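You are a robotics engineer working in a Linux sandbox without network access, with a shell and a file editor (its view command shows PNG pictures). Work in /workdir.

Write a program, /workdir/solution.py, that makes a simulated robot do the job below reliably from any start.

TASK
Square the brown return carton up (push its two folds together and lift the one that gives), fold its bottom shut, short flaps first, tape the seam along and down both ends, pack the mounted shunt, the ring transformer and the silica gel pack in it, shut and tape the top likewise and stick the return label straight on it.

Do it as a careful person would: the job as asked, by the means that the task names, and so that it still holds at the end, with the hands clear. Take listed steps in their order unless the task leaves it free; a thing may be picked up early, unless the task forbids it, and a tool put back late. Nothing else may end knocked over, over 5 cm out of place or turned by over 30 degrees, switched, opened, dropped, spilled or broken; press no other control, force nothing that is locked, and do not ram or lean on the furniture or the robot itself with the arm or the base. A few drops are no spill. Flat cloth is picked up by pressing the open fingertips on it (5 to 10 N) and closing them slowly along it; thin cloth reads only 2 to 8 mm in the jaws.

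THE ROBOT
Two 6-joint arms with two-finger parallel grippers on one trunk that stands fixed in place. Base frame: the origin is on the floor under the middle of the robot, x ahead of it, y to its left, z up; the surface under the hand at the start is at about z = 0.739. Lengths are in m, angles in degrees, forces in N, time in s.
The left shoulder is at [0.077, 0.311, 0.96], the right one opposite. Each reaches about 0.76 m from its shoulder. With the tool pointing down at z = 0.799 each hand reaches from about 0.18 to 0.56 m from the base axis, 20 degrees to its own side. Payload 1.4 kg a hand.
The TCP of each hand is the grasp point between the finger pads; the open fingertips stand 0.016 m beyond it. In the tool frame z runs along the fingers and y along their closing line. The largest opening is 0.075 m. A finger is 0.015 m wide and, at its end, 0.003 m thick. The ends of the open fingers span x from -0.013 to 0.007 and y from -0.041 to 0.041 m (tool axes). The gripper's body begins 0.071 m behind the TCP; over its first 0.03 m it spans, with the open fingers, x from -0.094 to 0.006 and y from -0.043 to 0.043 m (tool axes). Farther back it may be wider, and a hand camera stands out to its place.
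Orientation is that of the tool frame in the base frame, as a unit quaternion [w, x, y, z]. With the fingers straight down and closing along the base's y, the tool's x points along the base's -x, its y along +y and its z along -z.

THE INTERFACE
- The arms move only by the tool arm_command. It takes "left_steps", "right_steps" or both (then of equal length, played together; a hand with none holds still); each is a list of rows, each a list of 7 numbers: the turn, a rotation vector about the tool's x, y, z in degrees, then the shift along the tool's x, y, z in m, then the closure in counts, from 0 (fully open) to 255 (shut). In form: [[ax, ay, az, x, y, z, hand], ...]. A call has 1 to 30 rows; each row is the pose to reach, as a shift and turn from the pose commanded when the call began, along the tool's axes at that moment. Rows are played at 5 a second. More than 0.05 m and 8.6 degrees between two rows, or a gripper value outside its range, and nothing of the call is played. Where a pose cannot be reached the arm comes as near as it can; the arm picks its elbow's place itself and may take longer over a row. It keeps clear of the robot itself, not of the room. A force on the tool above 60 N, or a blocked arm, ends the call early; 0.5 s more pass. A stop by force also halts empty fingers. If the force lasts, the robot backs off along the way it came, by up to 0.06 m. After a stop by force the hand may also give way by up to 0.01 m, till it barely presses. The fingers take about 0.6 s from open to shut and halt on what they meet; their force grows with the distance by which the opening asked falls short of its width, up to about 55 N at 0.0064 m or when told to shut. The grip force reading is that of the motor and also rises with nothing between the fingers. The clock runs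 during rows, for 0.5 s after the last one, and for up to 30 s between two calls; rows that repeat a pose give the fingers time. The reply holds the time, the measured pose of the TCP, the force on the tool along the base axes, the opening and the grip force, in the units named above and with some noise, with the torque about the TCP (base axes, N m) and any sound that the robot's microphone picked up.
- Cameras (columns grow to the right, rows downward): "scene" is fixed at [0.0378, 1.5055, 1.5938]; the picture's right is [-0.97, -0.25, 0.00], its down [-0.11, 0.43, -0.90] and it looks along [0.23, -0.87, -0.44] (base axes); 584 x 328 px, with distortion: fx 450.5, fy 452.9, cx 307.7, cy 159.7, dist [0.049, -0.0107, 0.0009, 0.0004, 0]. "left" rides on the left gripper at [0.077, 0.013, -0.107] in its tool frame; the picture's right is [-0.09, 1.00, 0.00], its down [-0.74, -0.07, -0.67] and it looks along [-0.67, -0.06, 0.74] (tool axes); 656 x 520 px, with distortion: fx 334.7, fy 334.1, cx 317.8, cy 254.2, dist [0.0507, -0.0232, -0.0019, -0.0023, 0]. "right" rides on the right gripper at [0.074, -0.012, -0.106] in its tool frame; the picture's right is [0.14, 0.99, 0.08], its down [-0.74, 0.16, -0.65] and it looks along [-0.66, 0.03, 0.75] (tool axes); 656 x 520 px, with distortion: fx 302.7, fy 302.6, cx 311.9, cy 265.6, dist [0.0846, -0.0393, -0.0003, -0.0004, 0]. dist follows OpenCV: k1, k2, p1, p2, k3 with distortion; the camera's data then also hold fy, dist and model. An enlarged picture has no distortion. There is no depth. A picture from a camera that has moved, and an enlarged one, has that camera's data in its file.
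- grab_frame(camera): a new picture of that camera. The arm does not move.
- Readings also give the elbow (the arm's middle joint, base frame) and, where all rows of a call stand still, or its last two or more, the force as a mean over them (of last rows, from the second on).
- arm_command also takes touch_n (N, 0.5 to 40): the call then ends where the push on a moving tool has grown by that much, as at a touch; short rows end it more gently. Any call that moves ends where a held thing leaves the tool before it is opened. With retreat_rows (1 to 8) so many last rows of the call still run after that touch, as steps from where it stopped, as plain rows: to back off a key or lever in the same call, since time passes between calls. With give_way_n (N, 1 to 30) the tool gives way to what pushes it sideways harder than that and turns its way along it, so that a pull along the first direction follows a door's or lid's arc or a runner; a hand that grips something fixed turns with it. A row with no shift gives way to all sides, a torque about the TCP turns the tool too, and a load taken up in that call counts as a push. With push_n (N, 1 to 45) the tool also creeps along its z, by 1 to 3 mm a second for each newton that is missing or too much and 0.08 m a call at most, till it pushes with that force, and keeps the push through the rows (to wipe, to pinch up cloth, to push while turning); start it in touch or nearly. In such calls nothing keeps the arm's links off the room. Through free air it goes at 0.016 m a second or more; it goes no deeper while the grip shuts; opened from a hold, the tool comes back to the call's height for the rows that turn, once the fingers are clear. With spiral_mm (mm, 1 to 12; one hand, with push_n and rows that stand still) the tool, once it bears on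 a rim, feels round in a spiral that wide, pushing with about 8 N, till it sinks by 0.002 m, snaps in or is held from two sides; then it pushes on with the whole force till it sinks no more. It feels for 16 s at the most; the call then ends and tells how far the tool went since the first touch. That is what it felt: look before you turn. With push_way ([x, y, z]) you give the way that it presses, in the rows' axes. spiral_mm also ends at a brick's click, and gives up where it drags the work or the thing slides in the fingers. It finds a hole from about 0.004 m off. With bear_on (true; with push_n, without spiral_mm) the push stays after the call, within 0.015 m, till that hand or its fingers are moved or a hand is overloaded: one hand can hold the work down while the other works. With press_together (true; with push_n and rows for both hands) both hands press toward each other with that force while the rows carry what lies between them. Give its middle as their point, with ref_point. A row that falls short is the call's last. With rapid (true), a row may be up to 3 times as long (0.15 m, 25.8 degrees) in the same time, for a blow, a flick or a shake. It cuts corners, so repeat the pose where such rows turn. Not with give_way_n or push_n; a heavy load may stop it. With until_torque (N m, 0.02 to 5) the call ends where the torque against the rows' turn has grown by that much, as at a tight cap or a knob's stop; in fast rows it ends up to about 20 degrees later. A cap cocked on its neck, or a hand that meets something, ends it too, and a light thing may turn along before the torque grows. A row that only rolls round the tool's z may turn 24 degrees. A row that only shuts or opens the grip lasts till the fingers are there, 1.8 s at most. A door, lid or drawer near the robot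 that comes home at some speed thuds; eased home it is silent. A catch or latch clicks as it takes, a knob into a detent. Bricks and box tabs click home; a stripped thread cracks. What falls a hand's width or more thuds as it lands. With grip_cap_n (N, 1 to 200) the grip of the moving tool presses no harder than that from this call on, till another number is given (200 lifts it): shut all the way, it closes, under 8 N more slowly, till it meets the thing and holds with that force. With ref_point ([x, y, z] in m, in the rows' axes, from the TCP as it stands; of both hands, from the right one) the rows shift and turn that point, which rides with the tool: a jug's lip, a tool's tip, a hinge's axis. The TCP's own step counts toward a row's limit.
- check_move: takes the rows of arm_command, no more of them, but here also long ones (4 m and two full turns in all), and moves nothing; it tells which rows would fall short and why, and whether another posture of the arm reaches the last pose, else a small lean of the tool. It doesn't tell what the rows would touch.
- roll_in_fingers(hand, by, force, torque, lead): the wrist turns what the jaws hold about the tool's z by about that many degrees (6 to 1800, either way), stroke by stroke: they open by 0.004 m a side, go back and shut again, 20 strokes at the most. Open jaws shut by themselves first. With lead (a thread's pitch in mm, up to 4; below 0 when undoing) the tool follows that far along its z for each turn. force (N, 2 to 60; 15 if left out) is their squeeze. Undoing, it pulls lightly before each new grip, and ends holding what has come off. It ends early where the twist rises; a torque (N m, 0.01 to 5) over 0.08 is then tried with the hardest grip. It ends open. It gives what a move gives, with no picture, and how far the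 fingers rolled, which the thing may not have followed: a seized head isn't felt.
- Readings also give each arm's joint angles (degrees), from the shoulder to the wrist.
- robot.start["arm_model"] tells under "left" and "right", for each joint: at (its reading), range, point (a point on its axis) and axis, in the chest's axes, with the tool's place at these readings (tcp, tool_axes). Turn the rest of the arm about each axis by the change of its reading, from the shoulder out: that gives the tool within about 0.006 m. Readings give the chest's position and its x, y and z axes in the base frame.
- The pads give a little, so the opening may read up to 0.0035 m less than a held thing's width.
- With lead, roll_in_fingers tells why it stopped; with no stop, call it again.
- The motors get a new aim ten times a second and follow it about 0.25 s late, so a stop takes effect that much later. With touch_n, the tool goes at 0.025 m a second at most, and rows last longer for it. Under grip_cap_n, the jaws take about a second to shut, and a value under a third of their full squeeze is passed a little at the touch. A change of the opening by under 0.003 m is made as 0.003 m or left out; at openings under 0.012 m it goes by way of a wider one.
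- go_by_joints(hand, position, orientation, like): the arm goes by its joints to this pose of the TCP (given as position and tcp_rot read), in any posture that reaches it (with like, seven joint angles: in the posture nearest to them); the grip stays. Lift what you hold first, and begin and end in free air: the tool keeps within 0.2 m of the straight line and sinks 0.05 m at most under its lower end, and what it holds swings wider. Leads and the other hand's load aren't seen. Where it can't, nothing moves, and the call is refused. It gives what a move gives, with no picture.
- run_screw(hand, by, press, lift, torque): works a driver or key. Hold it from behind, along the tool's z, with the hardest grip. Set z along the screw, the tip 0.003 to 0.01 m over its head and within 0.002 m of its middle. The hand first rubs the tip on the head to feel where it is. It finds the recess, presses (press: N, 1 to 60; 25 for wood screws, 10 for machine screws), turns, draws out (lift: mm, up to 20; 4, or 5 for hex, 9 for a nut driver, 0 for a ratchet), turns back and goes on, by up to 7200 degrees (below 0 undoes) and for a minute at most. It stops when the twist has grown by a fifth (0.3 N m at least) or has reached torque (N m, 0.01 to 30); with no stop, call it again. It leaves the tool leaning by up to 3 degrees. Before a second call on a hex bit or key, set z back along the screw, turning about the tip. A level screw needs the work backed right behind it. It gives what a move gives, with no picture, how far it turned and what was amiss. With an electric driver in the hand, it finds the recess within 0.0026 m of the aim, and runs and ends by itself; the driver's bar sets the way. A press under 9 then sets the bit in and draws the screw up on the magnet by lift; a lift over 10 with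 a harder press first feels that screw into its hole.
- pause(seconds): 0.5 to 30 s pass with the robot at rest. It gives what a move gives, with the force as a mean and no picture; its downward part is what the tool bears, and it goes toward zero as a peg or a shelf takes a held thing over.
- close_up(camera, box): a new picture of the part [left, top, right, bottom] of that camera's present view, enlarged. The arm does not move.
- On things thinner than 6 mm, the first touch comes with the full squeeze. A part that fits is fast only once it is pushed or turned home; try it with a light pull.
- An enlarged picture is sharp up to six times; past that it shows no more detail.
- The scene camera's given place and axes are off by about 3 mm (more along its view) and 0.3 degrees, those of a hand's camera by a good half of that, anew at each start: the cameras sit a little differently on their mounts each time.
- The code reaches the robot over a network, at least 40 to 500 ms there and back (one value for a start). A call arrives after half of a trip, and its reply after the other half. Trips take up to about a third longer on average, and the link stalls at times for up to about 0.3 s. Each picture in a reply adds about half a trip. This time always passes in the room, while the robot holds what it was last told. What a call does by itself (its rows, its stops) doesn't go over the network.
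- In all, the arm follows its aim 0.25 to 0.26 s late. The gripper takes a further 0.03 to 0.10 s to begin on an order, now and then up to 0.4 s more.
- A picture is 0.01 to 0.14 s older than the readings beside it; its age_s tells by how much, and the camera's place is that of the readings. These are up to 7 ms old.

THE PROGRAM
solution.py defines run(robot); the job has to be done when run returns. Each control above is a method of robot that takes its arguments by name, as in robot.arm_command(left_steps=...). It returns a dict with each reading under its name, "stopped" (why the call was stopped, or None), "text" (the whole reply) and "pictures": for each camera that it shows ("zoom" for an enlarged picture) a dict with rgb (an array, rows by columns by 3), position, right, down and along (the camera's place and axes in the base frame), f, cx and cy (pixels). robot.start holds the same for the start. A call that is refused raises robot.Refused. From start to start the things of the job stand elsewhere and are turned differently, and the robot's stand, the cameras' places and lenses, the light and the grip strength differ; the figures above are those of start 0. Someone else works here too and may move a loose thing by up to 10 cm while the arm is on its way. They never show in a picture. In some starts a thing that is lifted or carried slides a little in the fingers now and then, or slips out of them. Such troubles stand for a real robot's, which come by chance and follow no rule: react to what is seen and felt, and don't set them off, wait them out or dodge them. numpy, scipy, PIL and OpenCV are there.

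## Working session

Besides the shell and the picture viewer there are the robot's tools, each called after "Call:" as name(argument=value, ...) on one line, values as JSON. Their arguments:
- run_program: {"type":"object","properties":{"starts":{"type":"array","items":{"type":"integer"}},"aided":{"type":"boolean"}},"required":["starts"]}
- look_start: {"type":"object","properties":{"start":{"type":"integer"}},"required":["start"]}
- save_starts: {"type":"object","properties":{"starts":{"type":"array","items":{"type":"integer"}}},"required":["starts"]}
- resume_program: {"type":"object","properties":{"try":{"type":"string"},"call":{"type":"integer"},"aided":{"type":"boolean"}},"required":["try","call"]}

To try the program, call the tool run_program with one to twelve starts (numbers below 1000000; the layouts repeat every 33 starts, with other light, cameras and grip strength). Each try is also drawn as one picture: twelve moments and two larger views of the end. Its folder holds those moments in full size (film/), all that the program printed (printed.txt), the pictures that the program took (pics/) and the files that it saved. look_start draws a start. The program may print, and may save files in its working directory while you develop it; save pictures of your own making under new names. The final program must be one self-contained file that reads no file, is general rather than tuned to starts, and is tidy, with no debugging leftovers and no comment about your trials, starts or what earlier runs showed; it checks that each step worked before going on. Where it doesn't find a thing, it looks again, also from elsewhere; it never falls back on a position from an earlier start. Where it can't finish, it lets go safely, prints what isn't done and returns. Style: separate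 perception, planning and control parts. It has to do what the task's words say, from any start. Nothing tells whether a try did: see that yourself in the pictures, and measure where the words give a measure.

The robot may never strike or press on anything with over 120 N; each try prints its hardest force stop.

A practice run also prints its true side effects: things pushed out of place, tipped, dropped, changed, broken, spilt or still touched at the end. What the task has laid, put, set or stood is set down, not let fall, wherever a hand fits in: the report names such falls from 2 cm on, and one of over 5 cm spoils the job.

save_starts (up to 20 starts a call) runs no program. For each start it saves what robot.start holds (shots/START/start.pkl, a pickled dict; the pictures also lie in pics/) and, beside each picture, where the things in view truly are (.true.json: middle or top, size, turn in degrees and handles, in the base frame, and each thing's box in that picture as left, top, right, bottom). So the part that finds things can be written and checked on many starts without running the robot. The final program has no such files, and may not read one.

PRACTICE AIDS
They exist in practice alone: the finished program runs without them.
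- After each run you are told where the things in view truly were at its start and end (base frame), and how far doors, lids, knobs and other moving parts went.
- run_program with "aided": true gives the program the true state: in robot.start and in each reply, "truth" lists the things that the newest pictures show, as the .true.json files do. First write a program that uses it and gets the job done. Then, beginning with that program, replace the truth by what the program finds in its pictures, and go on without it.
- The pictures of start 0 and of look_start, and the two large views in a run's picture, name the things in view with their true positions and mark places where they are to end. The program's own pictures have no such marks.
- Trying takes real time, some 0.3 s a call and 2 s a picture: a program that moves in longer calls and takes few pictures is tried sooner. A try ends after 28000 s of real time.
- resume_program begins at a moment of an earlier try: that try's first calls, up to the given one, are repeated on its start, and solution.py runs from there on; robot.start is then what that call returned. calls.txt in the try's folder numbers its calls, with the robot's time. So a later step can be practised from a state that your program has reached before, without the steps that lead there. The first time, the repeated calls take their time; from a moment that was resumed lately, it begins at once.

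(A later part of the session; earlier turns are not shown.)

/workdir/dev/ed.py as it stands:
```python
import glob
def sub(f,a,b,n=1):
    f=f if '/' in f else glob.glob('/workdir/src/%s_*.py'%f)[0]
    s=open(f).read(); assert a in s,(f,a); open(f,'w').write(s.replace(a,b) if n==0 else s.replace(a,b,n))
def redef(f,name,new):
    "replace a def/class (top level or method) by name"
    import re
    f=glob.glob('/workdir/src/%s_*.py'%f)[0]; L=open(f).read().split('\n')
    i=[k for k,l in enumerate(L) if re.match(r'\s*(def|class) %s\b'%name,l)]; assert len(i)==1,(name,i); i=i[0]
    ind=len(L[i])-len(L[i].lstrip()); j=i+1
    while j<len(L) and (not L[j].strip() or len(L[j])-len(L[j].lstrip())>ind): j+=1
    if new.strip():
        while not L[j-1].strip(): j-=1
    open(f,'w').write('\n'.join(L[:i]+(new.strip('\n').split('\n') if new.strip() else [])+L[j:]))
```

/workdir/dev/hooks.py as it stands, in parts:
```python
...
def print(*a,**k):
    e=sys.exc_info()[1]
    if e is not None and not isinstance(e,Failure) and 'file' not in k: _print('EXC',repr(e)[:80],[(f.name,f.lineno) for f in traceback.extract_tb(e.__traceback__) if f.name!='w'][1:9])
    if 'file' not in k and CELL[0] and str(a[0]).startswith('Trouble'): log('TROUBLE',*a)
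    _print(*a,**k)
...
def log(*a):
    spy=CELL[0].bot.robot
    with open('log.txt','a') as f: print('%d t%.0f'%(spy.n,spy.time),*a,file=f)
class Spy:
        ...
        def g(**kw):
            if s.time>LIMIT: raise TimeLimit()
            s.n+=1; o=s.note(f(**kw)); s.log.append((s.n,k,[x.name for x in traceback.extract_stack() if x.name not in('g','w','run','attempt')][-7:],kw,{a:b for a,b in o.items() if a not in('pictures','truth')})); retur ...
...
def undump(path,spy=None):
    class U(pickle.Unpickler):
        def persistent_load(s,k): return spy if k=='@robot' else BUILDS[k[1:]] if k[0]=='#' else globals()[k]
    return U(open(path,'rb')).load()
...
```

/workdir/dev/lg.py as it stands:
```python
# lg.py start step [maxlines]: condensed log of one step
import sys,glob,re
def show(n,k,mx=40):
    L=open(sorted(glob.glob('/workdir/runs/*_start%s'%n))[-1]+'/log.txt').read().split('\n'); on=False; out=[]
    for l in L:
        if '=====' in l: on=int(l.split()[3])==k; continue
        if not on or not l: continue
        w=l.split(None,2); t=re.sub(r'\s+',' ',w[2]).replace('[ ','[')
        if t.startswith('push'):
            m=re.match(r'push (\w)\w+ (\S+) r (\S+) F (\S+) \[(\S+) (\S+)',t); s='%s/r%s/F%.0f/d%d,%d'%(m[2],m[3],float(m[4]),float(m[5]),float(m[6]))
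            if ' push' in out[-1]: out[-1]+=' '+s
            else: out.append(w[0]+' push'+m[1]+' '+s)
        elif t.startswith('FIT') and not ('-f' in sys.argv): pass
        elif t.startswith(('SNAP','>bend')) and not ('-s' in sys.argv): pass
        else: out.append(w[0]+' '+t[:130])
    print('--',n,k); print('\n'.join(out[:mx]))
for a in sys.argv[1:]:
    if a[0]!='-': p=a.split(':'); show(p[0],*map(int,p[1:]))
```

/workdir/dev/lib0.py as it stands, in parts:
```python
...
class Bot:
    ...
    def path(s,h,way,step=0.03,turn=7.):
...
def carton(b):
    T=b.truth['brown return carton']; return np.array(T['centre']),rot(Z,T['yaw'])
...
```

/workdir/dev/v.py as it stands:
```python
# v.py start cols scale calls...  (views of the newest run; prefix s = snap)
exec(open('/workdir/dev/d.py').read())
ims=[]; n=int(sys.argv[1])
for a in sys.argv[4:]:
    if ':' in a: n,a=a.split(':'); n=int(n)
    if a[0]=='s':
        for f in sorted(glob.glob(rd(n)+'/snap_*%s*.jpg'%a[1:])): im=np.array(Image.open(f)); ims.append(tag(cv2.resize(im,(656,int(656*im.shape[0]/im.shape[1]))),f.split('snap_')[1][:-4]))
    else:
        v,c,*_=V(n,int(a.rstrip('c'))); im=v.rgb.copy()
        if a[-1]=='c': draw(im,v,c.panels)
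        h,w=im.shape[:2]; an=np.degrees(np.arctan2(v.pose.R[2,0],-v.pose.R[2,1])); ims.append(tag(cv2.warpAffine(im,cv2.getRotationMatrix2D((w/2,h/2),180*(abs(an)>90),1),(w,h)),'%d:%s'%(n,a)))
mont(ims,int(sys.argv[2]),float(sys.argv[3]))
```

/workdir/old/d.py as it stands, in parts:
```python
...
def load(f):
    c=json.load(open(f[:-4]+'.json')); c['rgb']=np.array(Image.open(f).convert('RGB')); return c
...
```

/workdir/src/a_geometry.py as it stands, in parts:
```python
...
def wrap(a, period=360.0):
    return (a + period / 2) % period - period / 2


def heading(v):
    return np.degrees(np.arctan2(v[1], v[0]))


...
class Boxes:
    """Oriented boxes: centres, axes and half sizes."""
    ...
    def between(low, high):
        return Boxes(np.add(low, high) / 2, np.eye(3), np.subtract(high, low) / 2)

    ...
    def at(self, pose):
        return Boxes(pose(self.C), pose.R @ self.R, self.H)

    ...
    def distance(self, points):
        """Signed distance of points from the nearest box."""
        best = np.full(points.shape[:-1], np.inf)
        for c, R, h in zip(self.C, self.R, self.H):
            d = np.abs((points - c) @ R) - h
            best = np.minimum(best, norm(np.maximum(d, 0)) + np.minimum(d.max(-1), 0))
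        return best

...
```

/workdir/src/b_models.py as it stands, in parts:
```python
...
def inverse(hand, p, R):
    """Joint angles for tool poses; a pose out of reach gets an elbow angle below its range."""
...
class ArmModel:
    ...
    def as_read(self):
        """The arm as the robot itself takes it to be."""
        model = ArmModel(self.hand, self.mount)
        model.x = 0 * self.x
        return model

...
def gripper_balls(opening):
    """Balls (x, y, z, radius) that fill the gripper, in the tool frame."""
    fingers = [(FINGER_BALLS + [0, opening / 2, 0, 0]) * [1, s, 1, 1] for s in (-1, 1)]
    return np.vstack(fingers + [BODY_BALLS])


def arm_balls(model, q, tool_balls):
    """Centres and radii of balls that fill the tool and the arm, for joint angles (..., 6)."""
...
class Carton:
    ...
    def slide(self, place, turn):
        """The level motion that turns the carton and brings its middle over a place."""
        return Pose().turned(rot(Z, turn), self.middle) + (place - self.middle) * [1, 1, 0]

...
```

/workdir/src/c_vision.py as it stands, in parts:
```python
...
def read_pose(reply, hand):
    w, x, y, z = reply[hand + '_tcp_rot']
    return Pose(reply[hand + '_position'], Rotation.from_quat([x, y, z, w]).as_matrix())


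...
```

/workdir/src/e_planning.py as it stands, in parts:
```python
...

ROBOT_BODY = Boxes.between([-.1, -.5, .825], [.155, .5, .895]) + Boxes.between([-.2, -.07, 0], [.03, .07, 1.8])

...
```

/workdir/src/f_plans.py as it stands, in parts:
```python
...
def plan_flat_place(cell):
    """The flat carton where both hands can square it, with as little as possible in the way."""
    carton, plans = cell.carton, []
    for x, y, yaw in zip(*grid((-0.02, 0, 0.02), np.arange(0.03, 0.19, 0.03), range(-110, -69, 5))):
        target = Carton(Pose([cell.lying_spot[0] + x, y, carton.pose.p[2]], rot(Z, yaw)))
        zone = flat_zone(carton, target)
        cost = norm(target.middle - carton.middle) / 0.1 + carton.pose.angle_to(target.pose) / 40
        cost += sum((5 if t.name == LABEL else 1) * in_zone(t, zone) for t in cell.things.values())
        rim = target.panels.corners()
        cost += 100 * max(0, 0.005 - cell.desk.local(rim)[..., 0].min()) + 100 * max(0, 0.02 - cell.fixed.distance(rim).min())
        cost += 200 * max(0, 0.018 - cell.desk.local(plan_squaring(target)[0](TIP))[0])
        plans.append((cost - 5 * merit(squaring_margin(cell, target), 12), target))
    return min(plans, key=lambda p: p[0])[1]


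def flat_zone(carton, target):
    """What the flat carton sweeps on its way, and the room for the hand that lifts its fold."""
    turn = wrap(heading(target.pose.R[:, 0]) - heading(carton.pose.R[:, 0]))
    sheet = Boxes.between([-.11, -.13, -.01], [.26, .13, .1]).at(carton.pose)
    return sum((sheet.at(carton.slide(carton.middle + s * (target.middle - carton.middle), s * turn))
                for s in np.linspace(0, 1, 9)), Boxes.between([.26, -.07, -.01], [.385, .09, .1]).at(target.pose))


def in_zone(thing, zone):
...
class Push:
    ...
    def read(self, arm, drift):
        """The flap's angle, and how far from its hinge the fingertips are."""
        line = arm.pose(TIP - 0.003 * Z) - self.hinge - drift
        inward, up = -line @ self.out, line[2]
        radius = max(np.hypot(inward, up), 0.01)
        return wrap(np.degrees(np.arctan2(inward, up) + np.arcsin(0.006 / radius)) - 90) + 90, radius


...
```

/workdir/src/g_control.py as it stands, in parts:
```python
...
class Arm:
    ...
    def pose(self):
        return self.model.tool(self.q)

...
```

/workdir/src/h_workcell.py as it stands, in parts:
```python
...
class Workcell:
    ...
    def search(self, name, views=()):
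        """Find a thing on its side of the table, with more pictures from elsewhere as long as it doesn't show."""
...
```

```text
truly, at the start (base frame, m): brown return carton middle [0.514, 0.135, 0.742], turned -72.0 degrees; mounted shunt middle [0.544, 0.424, 0.757], turned -143.0 degrees; brown return carton inside top [0.467, 0.12, 0.819], turned -72.0 degrees; ring transformer middle [0.38, 0.368, 0.757], turned 31.0 degrees; silica gel pack middle [0.672, 0.479, 0.754], turned 23.0 degrees; return label middle [0.765, -0.398, 0.816], turned -56.0 degrees; brown return carton back bottom flap middle [0.472, -0.037, 0.751], turned to 0.0 degrees (shut 90.0, open 0.0); brown return carton front bottom flap middle [0.425, 0.106, 0.742], turned to 0.0 degrees (shut 90.0, open 0.0); brown return carton right bottom flap middle [0.487, -0.069, 0.745], turned to -0.0 degrees (shut 90.0, open 0.0); brown return carton left bottom flap middle [0.418, 0.14, 0.749], turned to 0.0 degrees (shut 90.0, open 0.0); brown return carton back wall middle [0.561, -0.007, 0.751], turned to 178.0 degrees (shut 90.0, open 0.0); brown return carton left wall middle [0.503, 0.169, 0.749], turned to 2.0 degrees (shut 90.0, open 0.0); red tape gun middle [0.566, -0.232, 0.769], turned 38.0 degrees; brown return carton back top flap middle [0.65, 0.023, 0.751], turned to 0.0 degrees (shut 90.0, open 0.0); brown return carton left top flap middle [0.588, 0.197, 0.749], turned to 0.0 degrees (shut 90.0, open 0.0)
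truly, at the end (base frame, m): brown return carton middle [0.428, -0.05, 0.798], turned 150.0 degrees; return label middle [0.474, 0.041, 0.855], turned 59.0 degrees; brown return carton right top flap middle [0.399, 0.056, 0.846], turned to 96.1 degrees (shut 90.0, open 0.0); brown return carton right wall middle [0.366, 0.074, 0.798], turned to 87.4 degrees (shut 90.0, open 0.0); brown return carton back top flap middle [0.479, 0.053, 0.853], turned to 90.4 degrees (shut 90.0, open 0.0); brown return carton back wall middle [0.498, 0.086, 0.798], turned to 92.6 degrees (shut 90.0, open 0.0); brown return carton front top flap middle [0.446, -0.017, 0.853], turned to 90.3 degrees (shut 90.0, open 0.0); red tape gun middle [0.567, -0.233, 0.769], turned 38.0 degrees
truly, parts that move: brown return carton back bottom flap turns from 90 (shut) to 0 (open) degrees: 0 at the start, -4.3 to 90.4 on the way, 90 at the end; brown return carton front bottom flap turns from 90 (shut) to 0 (open) degrees: 0 at the start, -2.7 to 90.5 on the way, 90 at the end; brown return carton right bottom flap turns from 90 (shut) to 0 (open) degrees: -0 at the start, -0.4 to 153 on the way, 89.7 at the end; brown return carton left bottom flap turns from 90 (shut) to 0 (open) degrees: 0 at the start, 0 to 162.2 on the way, 89.7 at the end; brown return carton back wall turns from 90 (shut) to 0 (open) degrees: 178 at the start, 45 to 178 on the way, 92.6 at the end; brown return carton left wall turns from 90 (shut) to 0 (open) degrees: 2 at the start, 2 to 135 on the way, 87.4 at the end; brown return carton back top flap turns from 90 (shut) to 0 (open) degrees: 0 at the start, -6.5 to 90.5 on the way, 90.4 at the end; brown return carton left top flap turns from 90 (shut) to 0 (open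) degrees: 0 at the start, -3.5 to 160.1 on the way, 95.8 at the end
DONE
real 3374 cpu 171

start 164: the program ran to its end; ended at 2140 s after 884 calls; force stops 0; side effects: none; picture: runs/076_start164/film.png
truly, at the start (base frame, m): brown return carton middle [0.474, -0.024, 0.74], turned -98.0 degrees; mounted shunt middle [0.485, 0.333, 0.754], turned -71.0 degrees; brown return carton inside top [0.425, -0.017, 0.816], turned -98.0 degrees; ring transformer middle [0.33, 0.116, 0.757], turned 143.0 degrees; silica gel pack middle [0.575, 0.346, 0.751], turned -117.0 degrees; return label middle [0.405, -0.554, 0.813], turned -69.0 degrees; brown return carton left bottom flap middle [0.39, 0.024, 0.746], turned to 0.0 degrees (shut 90.0, open 0.0); brown return carton front bottom flap middle [0.381, -0.01, 0.74], turned to 0.0 degrees (shut 90.0, open 0.0); brown return carton back bottom flap middle [0.36, -0.159, 0.749], turned to 0.0 degrees (shut 90.0, open 0.0); brown return carton left wall middle [0.479, 0.011, 0.746], turned to 2.0 degrees (shut 90.0, open 0.0); brown return carton back wall middle [0.453, -0.172, 0.749], turned to 178.0 degrees (shut 90.0, open 0.0); brown return carton left top flap middle [0.568, -0.002, 0.746], turned to 0.0 degrees (shut 90.0, open 0.0); red tape gun middle [0.404, -0.358, 0.767], turned -2.0 degrees; brown return carton back top flap middle [0.545, -0.186, 0.749], turned to 0.0 degrees (shut 90.0, open 0.0); brown return carton front top flap middle [0.567, -0.037, 0.74], turned to 0.0 degrees (shut 90.0, open 0.0)
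truly, at the end (base frame, m): brown return carton middle [0.418, -0.112, 0.795], turned 152.0 degrees; return label middle [0.43, -0.071, 0.853], turned 62.0 degrees; red tape gun middle [0.402, -0.358, 0.767], turned -3.0 degrees; label feeder middle [0.429, -0.545, 0.775], turned -69.0 degrees; brown return carton front top flap middle [0.436, -0.079, 0.851], turned to 90.3 degrees (shut 90.0, open 0.0); brown return carton left top flap middle [0.516, -0.079, 0.845], turned to 92.6 degrees (shut 90.0, open 0.0); brown return carton right top flap middle [0.388, -0.007, 0.847], turned to 90.6 degrees (shut 90.0, open 0.0); brown return carton front bottom flap middle [0.436, -0.079, 0.74], turned to 90.0 degrees (shut 90.0, open 0.0); brown return carton right wall middle [0.353, 0.01, 0.795], turned to 87.4 degrees (shut 90.0, open 0.0)
truly, parts that move: brown return carton left bottom flap turns from 90 (shut) to 0 (open) degrees: 0 at the start, 0 to 152.4 on the way, 89.7 at the end; brown return carton front bottom flap turns from 90 (shut) to 0 (open) degrees: 0 at the start, -2.7 to 90.3 on the way, 90 at the end; brown return carton back bottom flap turns from 90 (shut) to 0 (open) degrees: 0 at the start, -7.1 to 90.4 on the way, 90 at the end; brown return carton left wall turns from 90 (shut) to 0 (open) degrees: 2 at the start, 2 to 135 on the way, 87.4 at the end; brown return carton back wall turns from 90 (shut) to 0 (open) degrees: 178 at the start, 45 to 178 on the way, 92.6 at the end; brown return carton left top flap turns from 90 (shut) to 0 (open) degrees: 0 at the start, -3.5 to 153.1 on the way, 92.6 at the end; brown return carton back top flap turns from 90 (shut) to 0 (open) degrees: 0 at the start, -6.2 to 90.4 on the way, 90.3 at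 the end; brown return carton front top flap turns from 90 (shut) to 0 (open) degrees: 0 at the start, -7.6 to 90.4 on the way, 90.3 at the end
Trouble while trying to pack the silica gel pack: a move was stopped: stopped in row 1 (left hand): the held thing left the tool; the commanded pose is now the measured one.
DONE
real 3324 cpu 173

start 90: the program ran to its end; ended at 2304 s after 876 calls; force stops 0; side effects: none; picture: runs/076_start90/film.png
truly, at the start (base frame, m): brown return carton middle [0.417, 0.166, 0.743], turned -84.0 degrees; mounted shunt middle [0.405, 0.328, 0.756], turned 6.0 degrees; brown return carton inside top [0.368, 0.161, 0.82], turned -84.0 degrees; ring transformer middle [0.538, 0.474, 0.759], turned -177.0 degrees; silica gel pack middle [0.309, 0.492, 0.756], turned -82.0 degrees; return label middle [0.574, -0.335, 0.817], turned -84.0 degrees; brown return carton back bottom flap middle [0.339, 0.007, 0.752], turned to 0.0 degrees (shut 90.0, open 0.0); brown return carton front bottom flap middle [0.324, 0.157, 0.743], turned to 0.0 degrees (shut 90.0, open 0.0); brown return carton back wall middle [0.433, 0.017, 0.752], turned to 178.0 degrees (shut 90.0, open 0.0); brown return carton left bottom flap middle [0.324, 0.192, 0.75], turned to 0.0 degrees (shut 90.0, open 0.0); brown return carton left wall middle [0.414, 0.201, 0.75], turned to 2.0 degrees (shut 90.0, open 0.0); brown return carton back top flap middle [0.526, 0.027, 0.752], turned to 0.0 degrees (shut 90.0, open 0.0); red tape gun middle [0.461, -0.202, 0.771], turned 20.0 degrees; brown return carton front top flap middle [0.511, 0.176, 0.743], turned to 0.0 degrees (shut 90.0, open 0.0); brown return carton left top flap middle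 [0.503, 0.21, 0.75], turned to 0.0 degrees (shut 90.0, open 0.0)
truly, at the end (base frame, m): brown return carton middle [0.428, -0.022, 0.799], turned 154.0 degrees; brown return carton inside top [0.462, 0.047, 0.749], turned 154.0 degrees; return label middle [0.446, 0.024, 0.856], turned -117.0 degrees; brown return carton right top flap middle [0.393, 0.082, 0.846], turned to 97.7 degrees (shut 90.0, open 0.0); brown return carton right wall middle [0.358, 0.097, 0.799], turned to 87.6 degrees (shut 90.0, open 0.0); red tape gun middle [0.462, -0.201, 0.771], turned 20.0 degrees; brown return carton back top flap middle [0.473, 0.085, 0.854], turned to 90.5 degrees (shut 90.0, open 0.0); brown return carton back wall middle [0.49, 0.119, 0.799], turned to 92.4 degrees (shut 90.0, open 0.0); label feeder middle [0.6, -0.333, 0.779], turned -84.0 degrees; brown return carton front top flap middle [0.445, 0.012, 0.854], turned to 90.3 degrees (shut 90.0, open 0.0)
truly, parts that move: brown return carton back bottom flap turns from 90 (shut) to 0 (open) degrees: 0 at the start, -5 to 90.6 on the way, 90 at the end; brown return carton front bottom flap turns from 90 (shut) to 0 (open) degrees: 0 at the start, -3.1 to 90.5 on the way, 90 at the end; brown return carton back wall turns from 90 (shut) to 0 (open) degrees: 178 at the start, 45 to 178 on the way, 92.4 at the end; brown return carton left bottom flap turns from 90 (shut) to 0 (open) degrees: 0 at the start, 0 to 165.1 on the way, 89.7 at the end; brown return carton left wall turns from 90 (shut) to 0 (open) degrees: 2 at the start, 2 to 135 on the way, 87.6 at the end; brown return carton back top flap turns from 90 (shut) to 0 (open) degrees: 0 at the start, -6.6 to 90.5 on the way, 90.5 at the end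; brown return carton front top flap turns from 90 (shut) to 0 (open) degrees: 0 at the start, -7.1 to 90.5 on the way, 90.3 at the end; brown return carton left top flap turns from 90 (shut) to 0 (open) degrees: 0 at the start, -3.9 to 157.7 on the way, 94.4 at the end
DONE
real 3458 cpu 167

start 147: the program ran to its end; ended at 2125 s after 853 calls; force stops 0; side effects: none; picture: runs/076_start147/film.png
truly, at the start (base frame, m): brown return carton middle [0.378, 0.081, 0.734], turned -114.0 degrees; mounted shunt middle [0.488, 0.464, 0.748], turned -1.0 degrees; brown return carton inside top [0.332, 0.102, 0.811], turned -114.0 degrees; ring transformer middle [0.41, 0.304, 0.751], turned 142.0 degrees; silica gel pack middle [0.543, 0.233, 0.747], turned -172.0 degrees; return label middle [0.467, -0.485, 0.808], turned -99.0 degrees; brown return carton back bottom flap middle [0.23, -0.017, 0.743], turned to 0.0 degrees (shut 90.0, open 0.0); brown return carton back wall middle [0.316, -0.055, 0.743], turned to 178.0 degrees (shut 90.0, open 0.0); brown return carton right bottom flap middle [0.22, -0.05, 0.737], turned to -0.0 degrees (shut 90.0, open 0.0); brown return carton left bottom flap middle [0.31, 0.15, 0.741], turned to 0.0 degrees (shut 90.0, open 0.0); brown return carton front bottom flap middle [0.292, 0.12, 0.734], turned to 0.0 degrees (shut 90.0, open 0.0); brown return carton back top flap middle [0.401, -0.094, 0.743], turned to 0.0 degrees (shut 90.0, open 0.0); brown return carton left wall middle [0.392, 0.113, 0.741], turned to 2.0 degrees (shut 90.0, open 0.0); brown return carton front top flap middle [0.463, 0.043, 0.734], turned to 0.0 degrees (shut 90.0, open 0.0); brown return carton left top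 flap middle [0.474, 0.076, 0.741], turned to 0.0 degrees (shut 90.0, open 0.0); red tape gun middle [0.388, -0.321, 0.761], turned -1.0 degrees
truly, at the end (base frame, m): brown return carton middle [0.4, -0.116, 0.79], turned 151.0 degrees; mounted shunt middle [0.441, -0.002, 0.755], turned -27.0 degrees; return label middle [0.429, -0.073, 0.848], turned -119.0 degrees; red tape gun middle [0.387, -0.319, 0.761], turned -1.0 degrees; label feeder middle [0.493, -0.489, 0.77], turned -99.0 degrees; brown return carton front top flap middle [0.418, -0.082, 0.845], turned to 90.3 degrees (shut 90.0, open 0.0); brown return carton left top flap middle [0.498, -0.084, 0.841], turned to 91.2 degrees (shut 90.0, open 0.0); brown return carton right top flap middle [0.371, -0.01, 0.841], turned to 90.5 degrees (shut 90.0, open 0.0); brown return carton front bottom flap middle [0.418, -0.082, 0.734], turned to 90.0 degrees (shut 90.0, open 0.0)
truly, parts that move: brown return carton back bottom flap turns from 90 (shut) to 0 (open) degrees: 0 at the start, -5.7 to 90.5 on the way, 90 at the end; brown return carton back wall turns from 90 (shut) to 0 (open) degrees: 178 at the start, 45 to 178 on the way, 92.5 at the end; brown return carton right bottom flap turns from 90 (shut) to 0 (open) degrees: -0 at the start, -0.8 to 160.2 on the way, 89.7 at the end; brown return carton left bottom flap turns from 90 (shut) to 0 (open) degrees: 0 at the start, 0 to 167.9 on the way, 89.7 at the end; brown return carton front bottom flap turns from 90 (shut) to 0 (open) degrees: 0 at the start, -2.7 to 90.6 on the way, 90 at the end; brown return carton back top flap turns from 90 (shut) to 0 (open) degrees: 0 at the start, -8.4 to 90.4 on the way, 90.3 at the end; brown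 return carton left wall turns from 90 (shut) to 0 (open) degrees: 2 at the start, 2 to 135 on the way, 87.5 at the end; brown return carton front top flap turns from 90 (shut) to 0 (open) degrees: 0 at the start, -7.7 to 90.4 on the way, 90.3 at the end
DONE
real 3080 cpu 168

start 136: the program ran to its end; ended at 2099 s after 905 calls; force stops 0; side effects: none; picture: runs/076_start136/film.png
truly, at the start (base frame, m): brown return carton middle [0.449, 0.084, 0.747], turned -79.0 degrees; mounted shunt middle [0.529, 0.278, 0.76], turned 79.0 degrees; brown return carton inside top [0.4, 0.074, 0.823], turned -79.0 degrees; ring transformer middle [0.458, 0.356, 0.762], turned 175.0 degrees; silica gel pack middle [0.72, 0.2, 0.759], turned 60.0 degrees; return label middle [0.582, -0.502, 0.82], turned -98.0 degrees; brown return carton back bottom flap middle [0.386, -0.082, 0.756], turned to 0.0 degrees (shut 90.0, open 0.0); brown return carton front bottom flap middle [0.357, 0.065, 0.747], turned to 0.0 degrees (shut 90.0, open 0.0); brown return carton left bottom flap middle [0.354, 0.101, 0.753], turned to 0.0 degrees (shut 90.0, open 0.0); brown return carton back wall middle [0.478, -0.063, 0.756], turned to 178.0 degrees (shut 90.0, open 0.0); brown return carton left wall middle [0.442, 0.118, 0.753], turned to 2.0 degrees (shut 90.0, open 0.0); red tape gun middle [0.418, -0.29, 0.774], turned 10.0 degrees; brown return carton back top flap middle [0.57, -0.044, 0.756], turned to 0.0 degrees (shut 90.0, open 0.0); brown return carton front top flap middle [0.541, 0.103, 0.747], turned to 0.0 degrees (shut 90.0, open 0.0); brown return carton left top flap middle [0.53, 0.136, 0.753], turned to 0.0 degrees (shut 90.0, open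 0.0)
truly, at the end (base frame, m): brown return carton middle [0.425, -0.121, 0.802], turned 150.0 degrees; return label middle [0.447, -0.077, 0.86], turned -121.0 degrees; red tape gun middle [0.42, -0.287, 0.774], turned 10.0 degrees; brown return carton front top flap middle [0.444, -0.088, 0.858], turned to 90.4 degrees (shut 90.0, open 0.0); brown return carton left top flap middle [0.525, -0.091, 0.852], turned to 93.3 degrees (shut 90.0, open 0.0); brown return carton right top flap middle [0.397, -0.016, 0.849], turned to 96.9 degrees (shut 90.0, open 0.0); label feeder middle [0.608, -0.506, 0.782], turned -98.0 degrees; brown return carton front bottom flap middle [0.444, -0.088, 0.747], turned to 90.0 degrees (shut 90.0, open 0.0); brown return carton right wall middle [0.364, 0.002, 0.802], turned to 88.4 degrees (shut 90.0, open 0.0)
truly, parts that move: brown return carton back bottom flap turns from 90 (shut) to 0 (open) degrees: 0 at the start, -4.1 to 90.4 on the way, 90 at the end; brown return carton front bottom flap turns from 90 (shut) to 0 (open) degrees: 0 at the start, -2.8 to 90.4 on the way, 90 at the end; brown return carton left bottom flap turns from 90 (shut) to 0 (open) degrees: 0 at the start, 0 to 153.2 on the way, 89.7 at the end; brown return carton back wall turns from 90 (shut) to 0 (open) degrees: 178 at the start, 45 to 178 on the way, 91.6 at the end; brown return carton left wall turns from 90 (shut) to 0 (open) degrees: 2 at the start, 2 to 135 on the way, 88.4 at the end; brown return carton back top flap turns from 90 (shut) to 0 (open) degrees: 0 at the start, -6.1 to 90.6 on the way, 90.3 at the end; brown return carton front top flap turns from 90 (shut) to 0 (open) degrees: 0 at the start, -7.2 to 90.5 on the way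, 90.4 at the end; brown return carton left top flap turns from 90 (shut) to 0 (open) degrees: 0 at the start, -8.1 to 156.4 on the way, 93.3 at the end
Trouble while trying to pack the ring transformer: the carton has moved.
Trouble while trying to pack the ring transformer: the ring transformer is not in the hand.
DONE
real 3065 cpu 195

start 138: the program ran to its end; ended at 2072 s after 876 calls; force stops 0; side effects: none; picture: runs/076_start138/film.png
truly, at the start (base frame, m): brown return carton middle [0.528, 0.043, 0.746], turned -118.0 degrees; mounted shunt middle [0.541, 0.314, 0.758], turned -90.0 degrees; brown return carton inside top [0.485, 0.066, 0.823], turned -118.0 degrees; ring transformer middle [0.761, 0.179, 0.761], turned -79.0 degrees; silica gel pack middle [0.443, 0.252, 0.758], turned 95.0 degrees; return label middle [0.401, -0.562, 0.819], turned -84.0 degrees; brown return carton back bottom flap middle [0.375, -0.046, 0.755], turned to 0.0 degrees (shut 90.0, open 0.0); brown return carton right bottom flap middle [0.363, -0.078, 0.748], turned to -0.0 degrees (shut 90.0, open 0.0); brown return carton back wall middle [0.458, -0.089, 0.755], turned to 178.0 degrees (shut 90.0, open 0.0); brown return carton left bottom flap middle [0.465, 0.116, 0.752], turned to 0.0 degrees (shut 90.0, open 0.0); brown return carton front bottom flap middle [0.446, 0.087, 0.746], turned to 0.0 degrees (shut 90.0, open 0.0); brown return carton back top flap middle [0.541, -0.133, 0.755], turned to 0.0 degrees (shut 90.0, open 0.0); brown return carton left wall middle [0.545, 0.074, 0.752], turned to 2.0 degrees (shut 90.0, open 0.0); brown return carton front top flap middle [0.611, -0.001, 0.746], turned to 0.0 degrees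 (shut 90.0, open 0.0); red tape gun middle [0.495, -0.337, 0.773], turned -24.0 degrees; brown return carton left top flap middle [0.624, 0.032, 0.752], turned to 0.0 degrees (shut 90.0, open 0.0)
truly, at the end (base frame, m): brown return carton middle [0.424, -0.111, 0.802], turned 152.0 degrees; return label middle [0.463, -0.014, 0.859], turned 62.0 degrees; label feeder middle [0.428, -0.559, 0.782], turned -84.0 degrees; red tape gun middle [0.499, -0.34, 0.773], turned -24.0 degrees; brown return carton front top flap middle [0.442, -0.078, 0.857], turned to 90.2 degrees (shut 90.0, open 0.0); brown return carton left top flap middle [0.522, -0.079, 0.853], turned to 90.0 degrees (shut 90.0, open 0.0); brown return carton right top flap middle [0.393, -0.006, 0.849], turned to 95.8 degrees (shut 90.0, open 0.0); brown return carton right wall middle [0.359, 0.011, 0.802], turned to 87.6 degrees (shut 90.0, open 0.0); brown return carton front bottom flap middle [0.442, -0.078, 0.746], turned to 90.0 degrees (shut 90.0, open 0.0)
truly, parts that move: brown return carton back bottom flap turns from 90 (shut) to 0 (open) degrees: 0 at the start, -5.1 to 90.4 on the way, 90 at the end; brown return carton right bottom flap turns from 90 (shut) to 0 (open) degrees: -0 at the start, -0.5 to 153.6 on the way, 89.7 at the end; brown return carton back wall turns from 90 (shut) to 0 (open) degrees: 178 at the start, 45 to 178 on the way, 92.4 at the end; brown return carton left bottom flap turns from 90 (shut) to 0 (open) degrees: 0 at the start, 0 to 157.4 on the way, 89.7 at the end; brown return carton front bottom flap turns from 90 (shut) to 0 (open) degrees: 0 at the start, -2.8 to 90.4 on the way, 90 at the end; brown return carton back top flap turns from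 90 (shut) to 0 (open) degrees: 0 at the start, -6 to 90.3 on the way, 90.3 at the end; brown return carton left wall turns from 90 (shut) to 0 (open) degrees: 2 at the start, 2 to 135 on the way, 87.6 at the end; brown return carton front top flap turns from 90 (shut) to 0 (open) degrees: 0 at the start, -6.9 to 90.4 on the way, 90.2 at the end
Trouble while trying to put the tape gun back: a move was stopped: stopped in row 7 (right hand): the held thing left the tool; the commanded pose is now the measured one.
DONE
real 2956 cpu 167
```

```bash
cd /workdir; python3 dev/lg.py 155:1:75 | cut -c1-140
```

```text
-- 155 1
62 FLATPLACE [0.475 0.097] -115 [0.47 0.09] -110
62 PARK tape gun [0.611 -0.308] -17
62 >pick tape gun
65 GLANCE tape gun [65] [0.454 -0.271] 2 m 0.97 v 0.81 s 1.00 ERR [3. 0.] 0.1
68 GRIP right 0.0217
69 >put tape gun
70 >set_down tape gun
74 >open_walls
83 pin [-1.3 -125.8 14.7]
89 pin [-3.4 -105.1 14. ]
95 pin [-2.7 -96.1 14.1]
101 pin [-2.5 -87.2 14. ]
101 FAIL open_walls the fingertip does not find the lower flap
101 TROUBLE Trouble while trying to square the carton up: the fingertip does not find the lower flap.
101 >let_go
110 CARTON [0.484 -0.001 0.75 ] yaw -121 up None op 2 fl [0 0 0 0 0 0 0 0]
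110 FLATPLACE [0.523 0.063] -121 [0.47 0.06] -110
110 >drag_carton
110 PAIR plan_drag [34. 47. inf] [14. 30. inf] gap 48
129 CARTON [0.449 -0.011 0.75 ] yaw -110 up None op 2 fl [0 0 0 0 0 0 0 0]
129 >open_walls
138 pin [-2.8 -115.8 26.8]
144 pin [-2.7 -94.4 27. ]
150 pin [-2.1 -86.2 27.4]
156 pin [-2. -77.1 27.2]
156 FAIL open_walls the fingertip does not find the lower flap
156 TROUBLE Trouble while trying to square the carton up: the fingertip does not find the lower flap.
156 >let_go
165 CARTON [0.5 -0.04 0.751] yaw -117 up None op 2 fl [0 0 0 0 0 0 0 0]
165 FLATPLACE [0.535 0.027] -117 [0.47 0.06] -110
165 >drag_carton
165 PAIR plan_drag [19. 38. inf] [31. 46. inf] gap 234
184 CARTON [0.448 -0.009 0.75 ] yaw -110 up None op 2 fl [0 0 0 0 0 0 0 0]
184 >open_walls
193 pin [-3.2 -115.8 26.8]
199 pin [-2.8 -93.2 27. ]
205 pin [-2.1 -84.4 27.3]
211 pin [-1.3 -75.7 27.3]
211 FAIL open_walls the fingertip does not find the lower flap
211 TROUBLE Trouble while trying to square the carton up: the fingertip does not find the lower flap.
211 >let_go
220 CARTON [0.503 -0.04 0.75 ] yaw -117 up None op 2 fl [0 0 0 0 0 0 0 0]
220 FLATPLACE [0.537 0.027] -117 [0.47 0.06] -110
220 >drag_carton
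220 PAIR plan_drag [19. 38. inf] [31. 46. inf] gap 234
236 CARTON [0.448 -0.011 0.75 ] yaw -110 up None op 2 fl [0 0 0 0 0 0 0 0]
236 >open_walls
245 pin [-3. -116.1 26.8]
251 pin [-2.7 -92.1 26.8]
257 pin [-0.5 -82.1 27.1]
263 pin [-1.7 -76. 27. ]
263 FAIL open_walls the fingertip does not find the lower flap
263 TROUBLE Trouble while trying to square the carton up: the fingertip does not find the lower flap.
263 >let_go
272 CARTON [0.499 -0.042 0.75 ] yaw -119 up None op 2 fl [0 0 0 0 0 0 0 0]
272 FLATPLACE [0.536 0.023] -119 [0.47 0.06] -110
272 >drag_carton
272 PAIR plan_drag [17. 38. inf] [31. 46. inf] gap 228
289 CARTON [0.449 -0.01 0.75 ] yaw -110 up None op 2 fl [0 0 0 0 0 0 0 0]
289 >open_walls
298 pin [-2.8 -115.4 26.7]
304 pin [-2.5 -91.3 26.7]
310 pin [-1.2 -83.8 27.2]
316 pin [-1.1 -75.8 27.1]
316 FAIL open_walls the fingertip does not find the lower flap
316 TROUBLE Trouble while trying to square the carton up: the fingertip does not find the lower flap.
316 >let_go
325 CARTON [0.495 -0.042 0.75 ] yaw -120 up None op 2 fl [0 0 0 0 0 0 0 0]
325 FLATPLACE [0.533 0.023] -120 [0.47 0.06] -110
325 >drag_carton
325 PAIR plan_drag [17. 38. inf] [31. 46. inf] gap 225
343 CARTON [0.454 -0.012 0.75 ] yaw -110 up None op 2 fl [0 0 0 0 0 0 0 0]
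343 >open_walls
352 pin [-2.5 -120.4 22.4]
358 pin [-2.8 -97.8 22.1]
```

```bash
cd /workdir && python3 dev/lg.py 155:5:45 161:0:14 | cut -c1-200; grep -h "NOTE.*out of reach" runs/076_start159/log.txt runs/076_start161/log.txt | cut -c1-260; grep -B6 -m1 "out of reach" runs/076_start159/log.txt | cut -c1-150
```

```text
-- 155 5
749 >tip_over
749 PAIR plan_tip_over [5. 71. 11.] [21. 31. 12.] gap 53
778 CARTON [0.432 -0.01 0.861] yaw -45 up None op 89 fl [90 90 90 90 0 0 0 0]
778 PLAN stand the carton up [19. 40. 29.] ['right']
778 >lead_by_flaps
783 FAIL approach the carton has moved
783 FAIL pinch the carton has moved
783 FAIL lead_by_flaps the carton has moved
783 TROUBLE Trouble while trying to turn the carton over: the carton has moved.
783 >let_go
792 CARTON [0.43 -0.009 0.863] yaw -44 up None op 90 fl [90 90 90 90 0 0 0 0]
792 PLAN stand the carton up [20. 41. 29.] ['right']
792 >lead_by_flaps
800 FAIL pinch the fingers missed the flap
800 FAIL lead_by_flaps the fingers missed the flap
800 TROUBLE Trouble while trying to turn the carton over: the fingers missed the flap.
800 >let_go
814 CARTON [0.436 -0.023 0.862] yaw -45 up None op 90 fl [90 90 90 90 0 0 0 -19]
814 PLAN stand the carton up [25. 47. 15.] ['right']
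814 >lead_by_flaps
818 FAIL approach the carton has moved
818 FAIL pinch the carton has moved
818 FAIL lead_by_flaps the carton has moved
818 TROUBLE Trouble while trying to turn the carton over: the carton has moved.
818 >let_go
832 CARTON [0.432 -0.016 0.861] yaw -45 up None op 89 fl [90 90 90 90 0 0 0 -23]
832 PLAN stand the carton up [25. 44. 15.] ['right']
832 >lead_by_flaps
839 GRIP right 0.0024
849 CARTON [0.426 0.016 0.801] yaw 51 up 1 op 88 fl [90 90 90 90 0 0 0 0]
-- 161 0
8 FLAT ERR [5 -20 0] r [0.1 0. -1.2] op 0.0 fl [0 0 0 0 0 0 0 0]
17 NOTE left hand out of reach, approached as far as the arm can row 18 (row 18: the arm would meet the robot's body; short by 0.004 
17 FAIL calibrate the left arm fell short
17 TROUBLE Trouble while trying to find the things: the left arm fell short.
17 >let_go
21 NOTE left hand out of reach, approached as far as the arm can row 2 (row 2: the arm would meet the robot's body; short by 0.009 m 
21 FAIL go the left arm fell short
27 FLAT ERR [-6 -9 0] r [0.1 0. -0.2] op 0.0 fl [0 0 0 0 0 0 0 0]
38 NOTE left hand out of reach, approached as far as the arm can row 11 (row 11: the arm would meet the robot's body; short by 0.006 
38 FAIL calibrate the left arm fell short
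38 TROUBLE Trouble while trying to find the things: the left arm fell short.
38 >let_go
46 FLAT ERR [-4 -7 0] r [0.1 0. -0.7] op 0.0 fl [0 0 0 0 0 0 0 0]
81 CAL 14 ERR [-9 -4 2] r [-0. 0. -0.1] op 0.0 fl [0 0 0 0 0 0 0 0]
348 t815 NOTE right hand out of reach, approached as far as the arm can row 1 (row 1: the arm would meet the robot's body; short by 0.005 m and 1.0 degrees)
17 t36 NOTE left hand out of reach, approached as far as the arm can row 18 (row 18: the arm would meet the robot's body; short by 0.004 m and 6.0 degrees)
21 t41 NOTE left hand out of reach, approached as far as the arm can row 2 (row 2: the arm would meet the robot's body; short by 0.009 m and 1.0 degrees)
38 t71 NOTE left hand out of reach, approached as far as the arm can row 11 (row 11: the arm would meet the robot's body; short by 0.006 m and 6.0 degrees)
100 t228 NOTE left hand out of reach, approached as far as the arm can row 6 (row 6: the arm would meet the robot's body; short by 0.014 m and 5.0 degrees)
340 t794 FIT [338, 340] 0.80/489 ERR [2 2 0] r [-0.1  0.  -0. ] op 0.4 fl [ 3  0  2 -3  0  0 -1  0]
340 t794 CARTON [ 0.467 -0.039  0.866] yaw -30 up 0 op 88 fl [54 91 54 92  0  0  0  0]
341 t798 ===== 4 tape the bottom
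341 t798 PARK tape gun [ 0.328 -0.441] 48
341 t798 >pick tape gun
345 t810 GLANCE tape gun [345] [ 0.326 -0.43 ] -23 m 0.93 v 0.60 s 1.00 ERR [ 4. -2.] -0.6
348 t815 NOTE right hand out of reach, approached as far as the arm can row 1 (row 1: the arm would meet the robot's body; short by 0.005 m and 1.0 de
```

```bash
cd /workdir && sed -n '/^def gripper_balls/,/^def carton_panels/p' src/b_models.py | head -50; cat > /tmp/t.py <<'EOF'
exec(open('/workdir/dev/d.py').read())
import re
for d in sorted(glob.glob('/workdir/runs/06[5-8]_*')+glob.glob('/workdir/runs/07*_*')):
    if not os.path.exists(d+'/log.pkl'): continue
    for c,f,st,kw,o in pickle.load(open(d+'/log.pkl','rb')):
        t=str(o.get('text',''))+str(o)
        if "robot's body" in t and 'left_position' in o:
            h=re.search(r'(left|right) hand out of reach',t)[1]; P=read_pose(o,h); q=inverse(h,P.p,P.R)
            m=undump(d+'/1.ckpt')[0].bot[h].model if os.path.exists(d+'/1.ckpt') else None
            if m is None: continue
            out=[]
            for mm in(m.as_read(),m):
                ce,ra=arm_balls(mm,q[None],gripper_balls(o[h+'_grip_width'])); g=ROBOT_BODY.distance(ce[0])-ra; k=g.argmin(); out+=[k,round(1e3*g[k]),(ce[0][k]*1e3).round()]
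            print(d[14:],c,h,q.round(),*out)
EOF
python3 /tmp/t.py
```

```text
def gripper_balls(opening):
    """Balls (x, y, z, radius) that fill the gripper, in the tool frame."""
    fingers = [(FINGER_BALLS + [0, opening / 2, 0, 0]) * [1, s, 1, 1] for s in (-1, 1)]
    return np.vstack(fingers + [BODY_BALLS])


def arm_balls(model, q, tool_balls):
    """Centres and radii of balls that fill the tool and the arm, for joint angles (..., 6)."""
    p, R, points, axes = model.chain(q)
    shoulder, elbow, wrist, centre = (points[..., k, :] for k in (1, 2, 3, 4))
    up = SIDE[model.hand] * axes[..., 4, :]
    links = [centre + 0.04 * up, centre + 0.072 * up, centre, wrist, (wrist + centre) / 2 + 0.03 * up, elbow, (shoulder + elbow) / 2]
    forearm = unit(FOREARM[0] * (wrist - elbow) + FOREARM[2] * np.cross(axes[..., 2, :], wrist - elbow))
    links += [wrist - length * forearm for length in (0.055, 0.11, 0.16)] + [wrist - 0.2 * forearm - 0.024 * axes[..., 2, :]]
    radii = [.034, .032, .037, .042, .035, .05, .045, .042, .042, .042, .06]
    centres = np.concatenate([p[..., None, :] + tool_balls[:, :3] @ np.swapaxes(R, -1, -2), np.stack(links, -2)], -2)
    return centres, np.concatenate([tool_balls[:, 3], radii])


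LENGTH, WIDTH, FLAP, CARD = 0.22, 0.15, 0.076, 0.004
HALF_HEIGHT = (0.0556, 0.0517)
FLAP_INSET = (0.002, 0.004)


def carton_panels(opening, flaps=np.zeros(8)):
076_start159 348 right [-26.   9. 154.  -4. 101.  25.] 46 13 [ 194. -316.  841.] 46 10 [ 191. -319.  842.]
076_start161 17 left [ -8. -29. 150.  31.  56. -11.] 46 26 [142. 306. 947.] 46 26 [133. 306. 947.]
076_start161 21 left [ -5. -34. 147.  34.  57. -14.] 46 39 [143. 309. 960.] 46 39 [134. 308. 960.]
076_start161 38 left [ 26. -45. 155.  30.  78.  23.] 46 41 [ 93. 218. 962.] 46 40 [ 85. 221. 961.]
076_start161 100 left [-21. -30. 133.  79.  88.  -9.] 15 42 [144. 334. 940.] 15 41 [135. 331. 939.]
```

```bash
cd /workdir && awk '$1>=776 && $1<=819' runs/076_start155/log.txt | grep FIT | cut -c1-120 | head -20; python3 dev/v.py 155 3 0.6 776c 778c 783c
```

```text
778 t1851 FIT [776, 778] 0.47/419 ERR [ 6 -1 -4] r [-8.7 -5.3 -0.8] op 1.5 fl [ 0 -1  0 -3 -1  3  2 -6]
778 t1851 FIT [776, 778] 0.45/404 ERR [ 3 -8 -2] r [-8.6 -5.5  1.7] op 2.5 fl [ 0 -1  0 -3 -1 -6 -4 -9]
778 t1851 FIT [776, 778] 0.26/412 ERR [-27  44  10] r [-73.9 -67.2  -5.6] op 17.6 fl [-4 -1  3 -3 -1 -1  0  0]
783 t1874 FIT [783] 0.21/175 ERR [16 -3 -1] r [-8.8 -5.  -3.6] op 3.8 fl [ 0 -1  0 -3 -3  0 -6 -2]
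792 t1898 FIT [790, 792] 0.51/421 ERR [ 4  0 -2] r [-8.7 -5.4  0.3] op 2.9 fl [ 0 -1  0 -3 -1  0  1 -8]
792 t1898 FIT [790, 792] 0.48/429 ERR [ 0 -1  0] r [-8.6 -5.5  1.9] op 4.2 fl [ 0 -1  0 -3  4 -4 -2 -9]
796 t1911 FIT [796] 0.32/170 ERR [ 8 -4  4] r [-8.8 -5.1 -2.6] op 7.1 fl [ 0 -1  0 -3 -2  1 -6 -7]
810 t1945 FIT [808, 810] 0.43/326 ERR [ 4 -9 -2] r [-8.8 -5.3  0.1] op 3.0 fl [ 0 -1  0 -3 -2 -4  0 -6]
810 t1945 FIT [808, 810] 0.45/328 ERR [  3 -22   2] r [-8.8 -5.3 -0.5] op 6.3 fl [  0  -1   0  -3   1   0  -5 -16]
814 t1952 FIT [812, 814] 0.50/381 ERR [ 10 -15  -3] r [-8.8 -5.3 -0.3] op 2.4 fl [  0  -1   0  -3  -6  -2   2 -19]
814 t1952 FIT [812, 814] 0.42/363 ERR [ 2 -5 -2] r [-8.8 -5.3 -0.5] op 2.6 fl [ 0 -1  0 -3 -4  1  2 -1]
818 t1969 FIT [818] 0.16/127 ERR [ 10 -14   0] r [-8.7 -5.6  2.9] op 4.5 fl [  0  -1   0  -3   0  -1   0 -16]
```

View /workdir/dev/m.png

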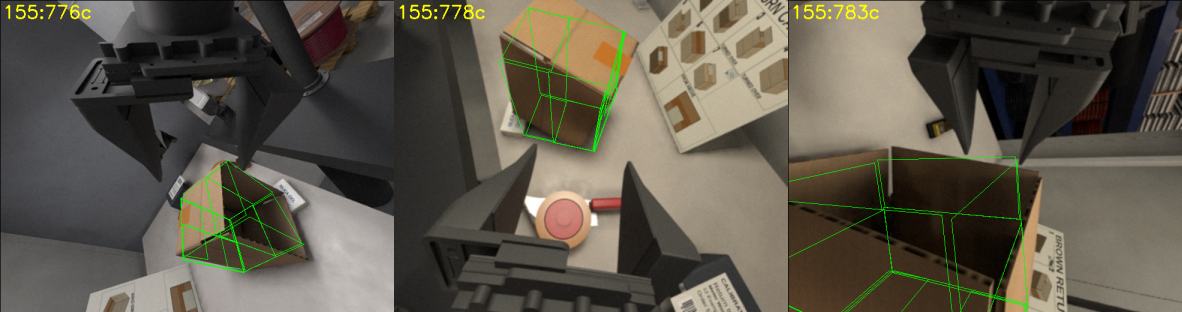

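```bash
cd /workdir && cat > /tmp/e2.py <<'EOF'
import sys; sys.path.insert(0,'/workdir/dev')
from ed import *
redef('f','flat_zone','''def flat_zone(carton, target):
    """What the flat carton sweeps on its way, and the room for the hands that square it."""
    turn = wrap(heading(target.pose.R[:, 0]) - heading(carton.pose.R[:, 0]))
    sheet = Boxes.between([-.11, -.13, -.01], [.26, .13, .1]).at(carton.pose)
    hands = Boxes.between([.26, -.08, -.01], [.385, .08, .1]) + Boxes.between([-.03, -.2, -.01], [.07, -.13, .1])
    return sum((sheet.at(carton.slide(carton.middle + s * (target.middle - carton.middle), s * turn))
                for s in np.linspace(0, 1, 9)), hands.at(target.pose))
''')
sub('e',"ROBOT_BODY = Boxes.between([-.1, -.5, .825], [.155, .5, .895]) + Boxes.between([-.2, -.07, 0], [.03, .07, 1.8])",
"""ROBOT_BODY = (Boxes.between([-.1, -.5, .825], [.163, .5, .895]) + Boxes.between([-.2, -.07, 0], [.03, .07, 1.8])
              + Boxes.between([.02, .25, .89], [.11, .35, .98]) + Boxes.between([.02, -.35, .89], [.11, -.25, .98]))""")
EOF
python3 /tmp/e2.py; python3 dev/lg.py 164:8:22 136:7:40 | cut -c1-150; grep -h "HOOK\|pulled" runs/076_*/log.txt -H | cut -c10-70 | tr '\n' ';'
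```

```text
-- 164 8
522 >pick silica gel pack
526 GLANCE silica gel pack [526] [0.58 0.35] -118 m 0.91 v 1.00 s 1.04 ERR [-3. 6.] -0.9
528 GRIP left 0.0554
529 PACK [-20. -7.286 2.818] z [-0.087 0.104 -0.991] tilt 6 beside -1 gaps [58. 27. 17. 15. 11. 1. 1.] m 24
530 STOP stopped in row 1 (left hand): the held thing left the tool; the commanded pose is now the measured one
530 TROUBLE Trouble while trying to pack the silica gel pack: a move was stopped: stopped in row 1 (left hand): the held thing left th
530 >let_go
540 CARTON [0.428 0.03 0.796] yaw 55 up 1 op 89 fl [90 90 90 90 0 0 0 0]
543 FIND silica gel pack [543] None
545 FIND silica gel pack [545] None
547 FIND silica gel pack [547] None
549 FIND silica gel pack [549] [0.562 0.302] -102 m 1.00 v 0.89 s 1.03 ERR [-4. 6.] -0.4
549 >pick silica gel pack
552 GLANCE silica gel pack [552] [0.563 0.301] -103 m 0.96 v 1.00 s 1.04 ERR [-4. 5.] -1.4
554 GRIP left 0.0554
555 PACK [-20. -7.286 2.818] z [0.087 0.104 -0.991] tilt 6 beside -1 gaps [57. 27. 17. 16. 11. 1. 1.] m 24
559 >set_down silica gel pack
567 CARTON [0.429 0.03 0.796] yaw 56 up 1 op 88 fl [90 90 90 90 0 0 0 0]
569 FIND silica gel pack [569] [0.439 0.042] 61 m 0.99 v 1.00 s 1.04 ERR [-1. -2.] 0.9
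-- 136 7
453 >pick ring transformer
457 GLANCE ring transformer [457] [0.45 0.375] 176 m 0.84 v 1.00 s 1.00 ERR [-2. 2.] 0.0
459 GRIP left 0.0571
460 PACK [60. 2.905 5.83 ] z [0.423 0.188 -0.887] tilt 12 beside 22 gaps [60. 21. 13. 13. 13. 3. 2.] m 29
463 TROUBLE Trouble while trying to pack the ring transformer: the carton has moved.
463 >let_go
466 PARK ring transformer [0.445 0.378] 7
466 >put ring transformer
468 >set_down ring transformer
480 CARTON [0.324 -0.117 0.8 ] yaw 59 up 1 op 88 fl [90 90 90 90 0 0 0 0]
480 PAIR plan_turn [14. 33. 42.] [22. 115. 26.] gap 40
480 >lead_by_flaps
486 GRIP left 0.0026
491 GRIP right 0.0026
502 CARTON [0.429 0.034 0.8 ] yaw 55 up 1 op 89 fl [90 90 90 90 0 0 0 0]
502 >pick ring transformer
505 GLANCE ring transformer [505] [0.444 0.376] 7 m 0.86 v 1.00 s 1.00 ERR [-0. 6.] -0.1
510 FAIL pick the ring transformer is not in the hand
510 TROUBLE Trouble while trying to pack the ring transformer: the ring transformer is not in the hand.
510 >let_go
518 CARTON [0.426 0.033 0.8 ] yaw 55 up 1 op 90 fl [90 90 90 90 0 0 0 0]
521 FIND ring transformer [521] None
523 FIND ring transformer [523] None
525 FIND ring transformer [525] None
527 FIND ring transformer [527] [0.499 0.344] -4 m 0.86 v 1.00 s 1.01 ERR [0. 5.] -1.5
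527 >pick ring transformer
530 GLANCE ring transformer [530] [0.499 0.342] -3 m 0.85 v 1.00 s 1.01 ERR [1. 2.] -0.6
532 GRIP left 0.0571
533 PACK [60. 2.905 5.83 ] z [0.423 0.188 -0.887] tilt 12 beside 22 gaps [60. 21. 13. 14. 13. 3. 2.] m 29
538 >set_down ring transformer
546 CARTON [0.427 0.034 0.8 ] yaw 55 up 1 op 89 fl [90 90 90 90 0 0 0 0]
549 FIND ring transformer [549] [0.398 -0.01 ] 145 m 0.80 v 1.00 s 1.02 ERR [-2. 0.] -0.8
start136/log.txt:552 t1298 HOOK True;start136/log.txt:564 t1326  pulled True hook False;start138/log.txt:481 t1174 HOOK True;start138/log.txt:493 t1204  pulled True hook False;
```

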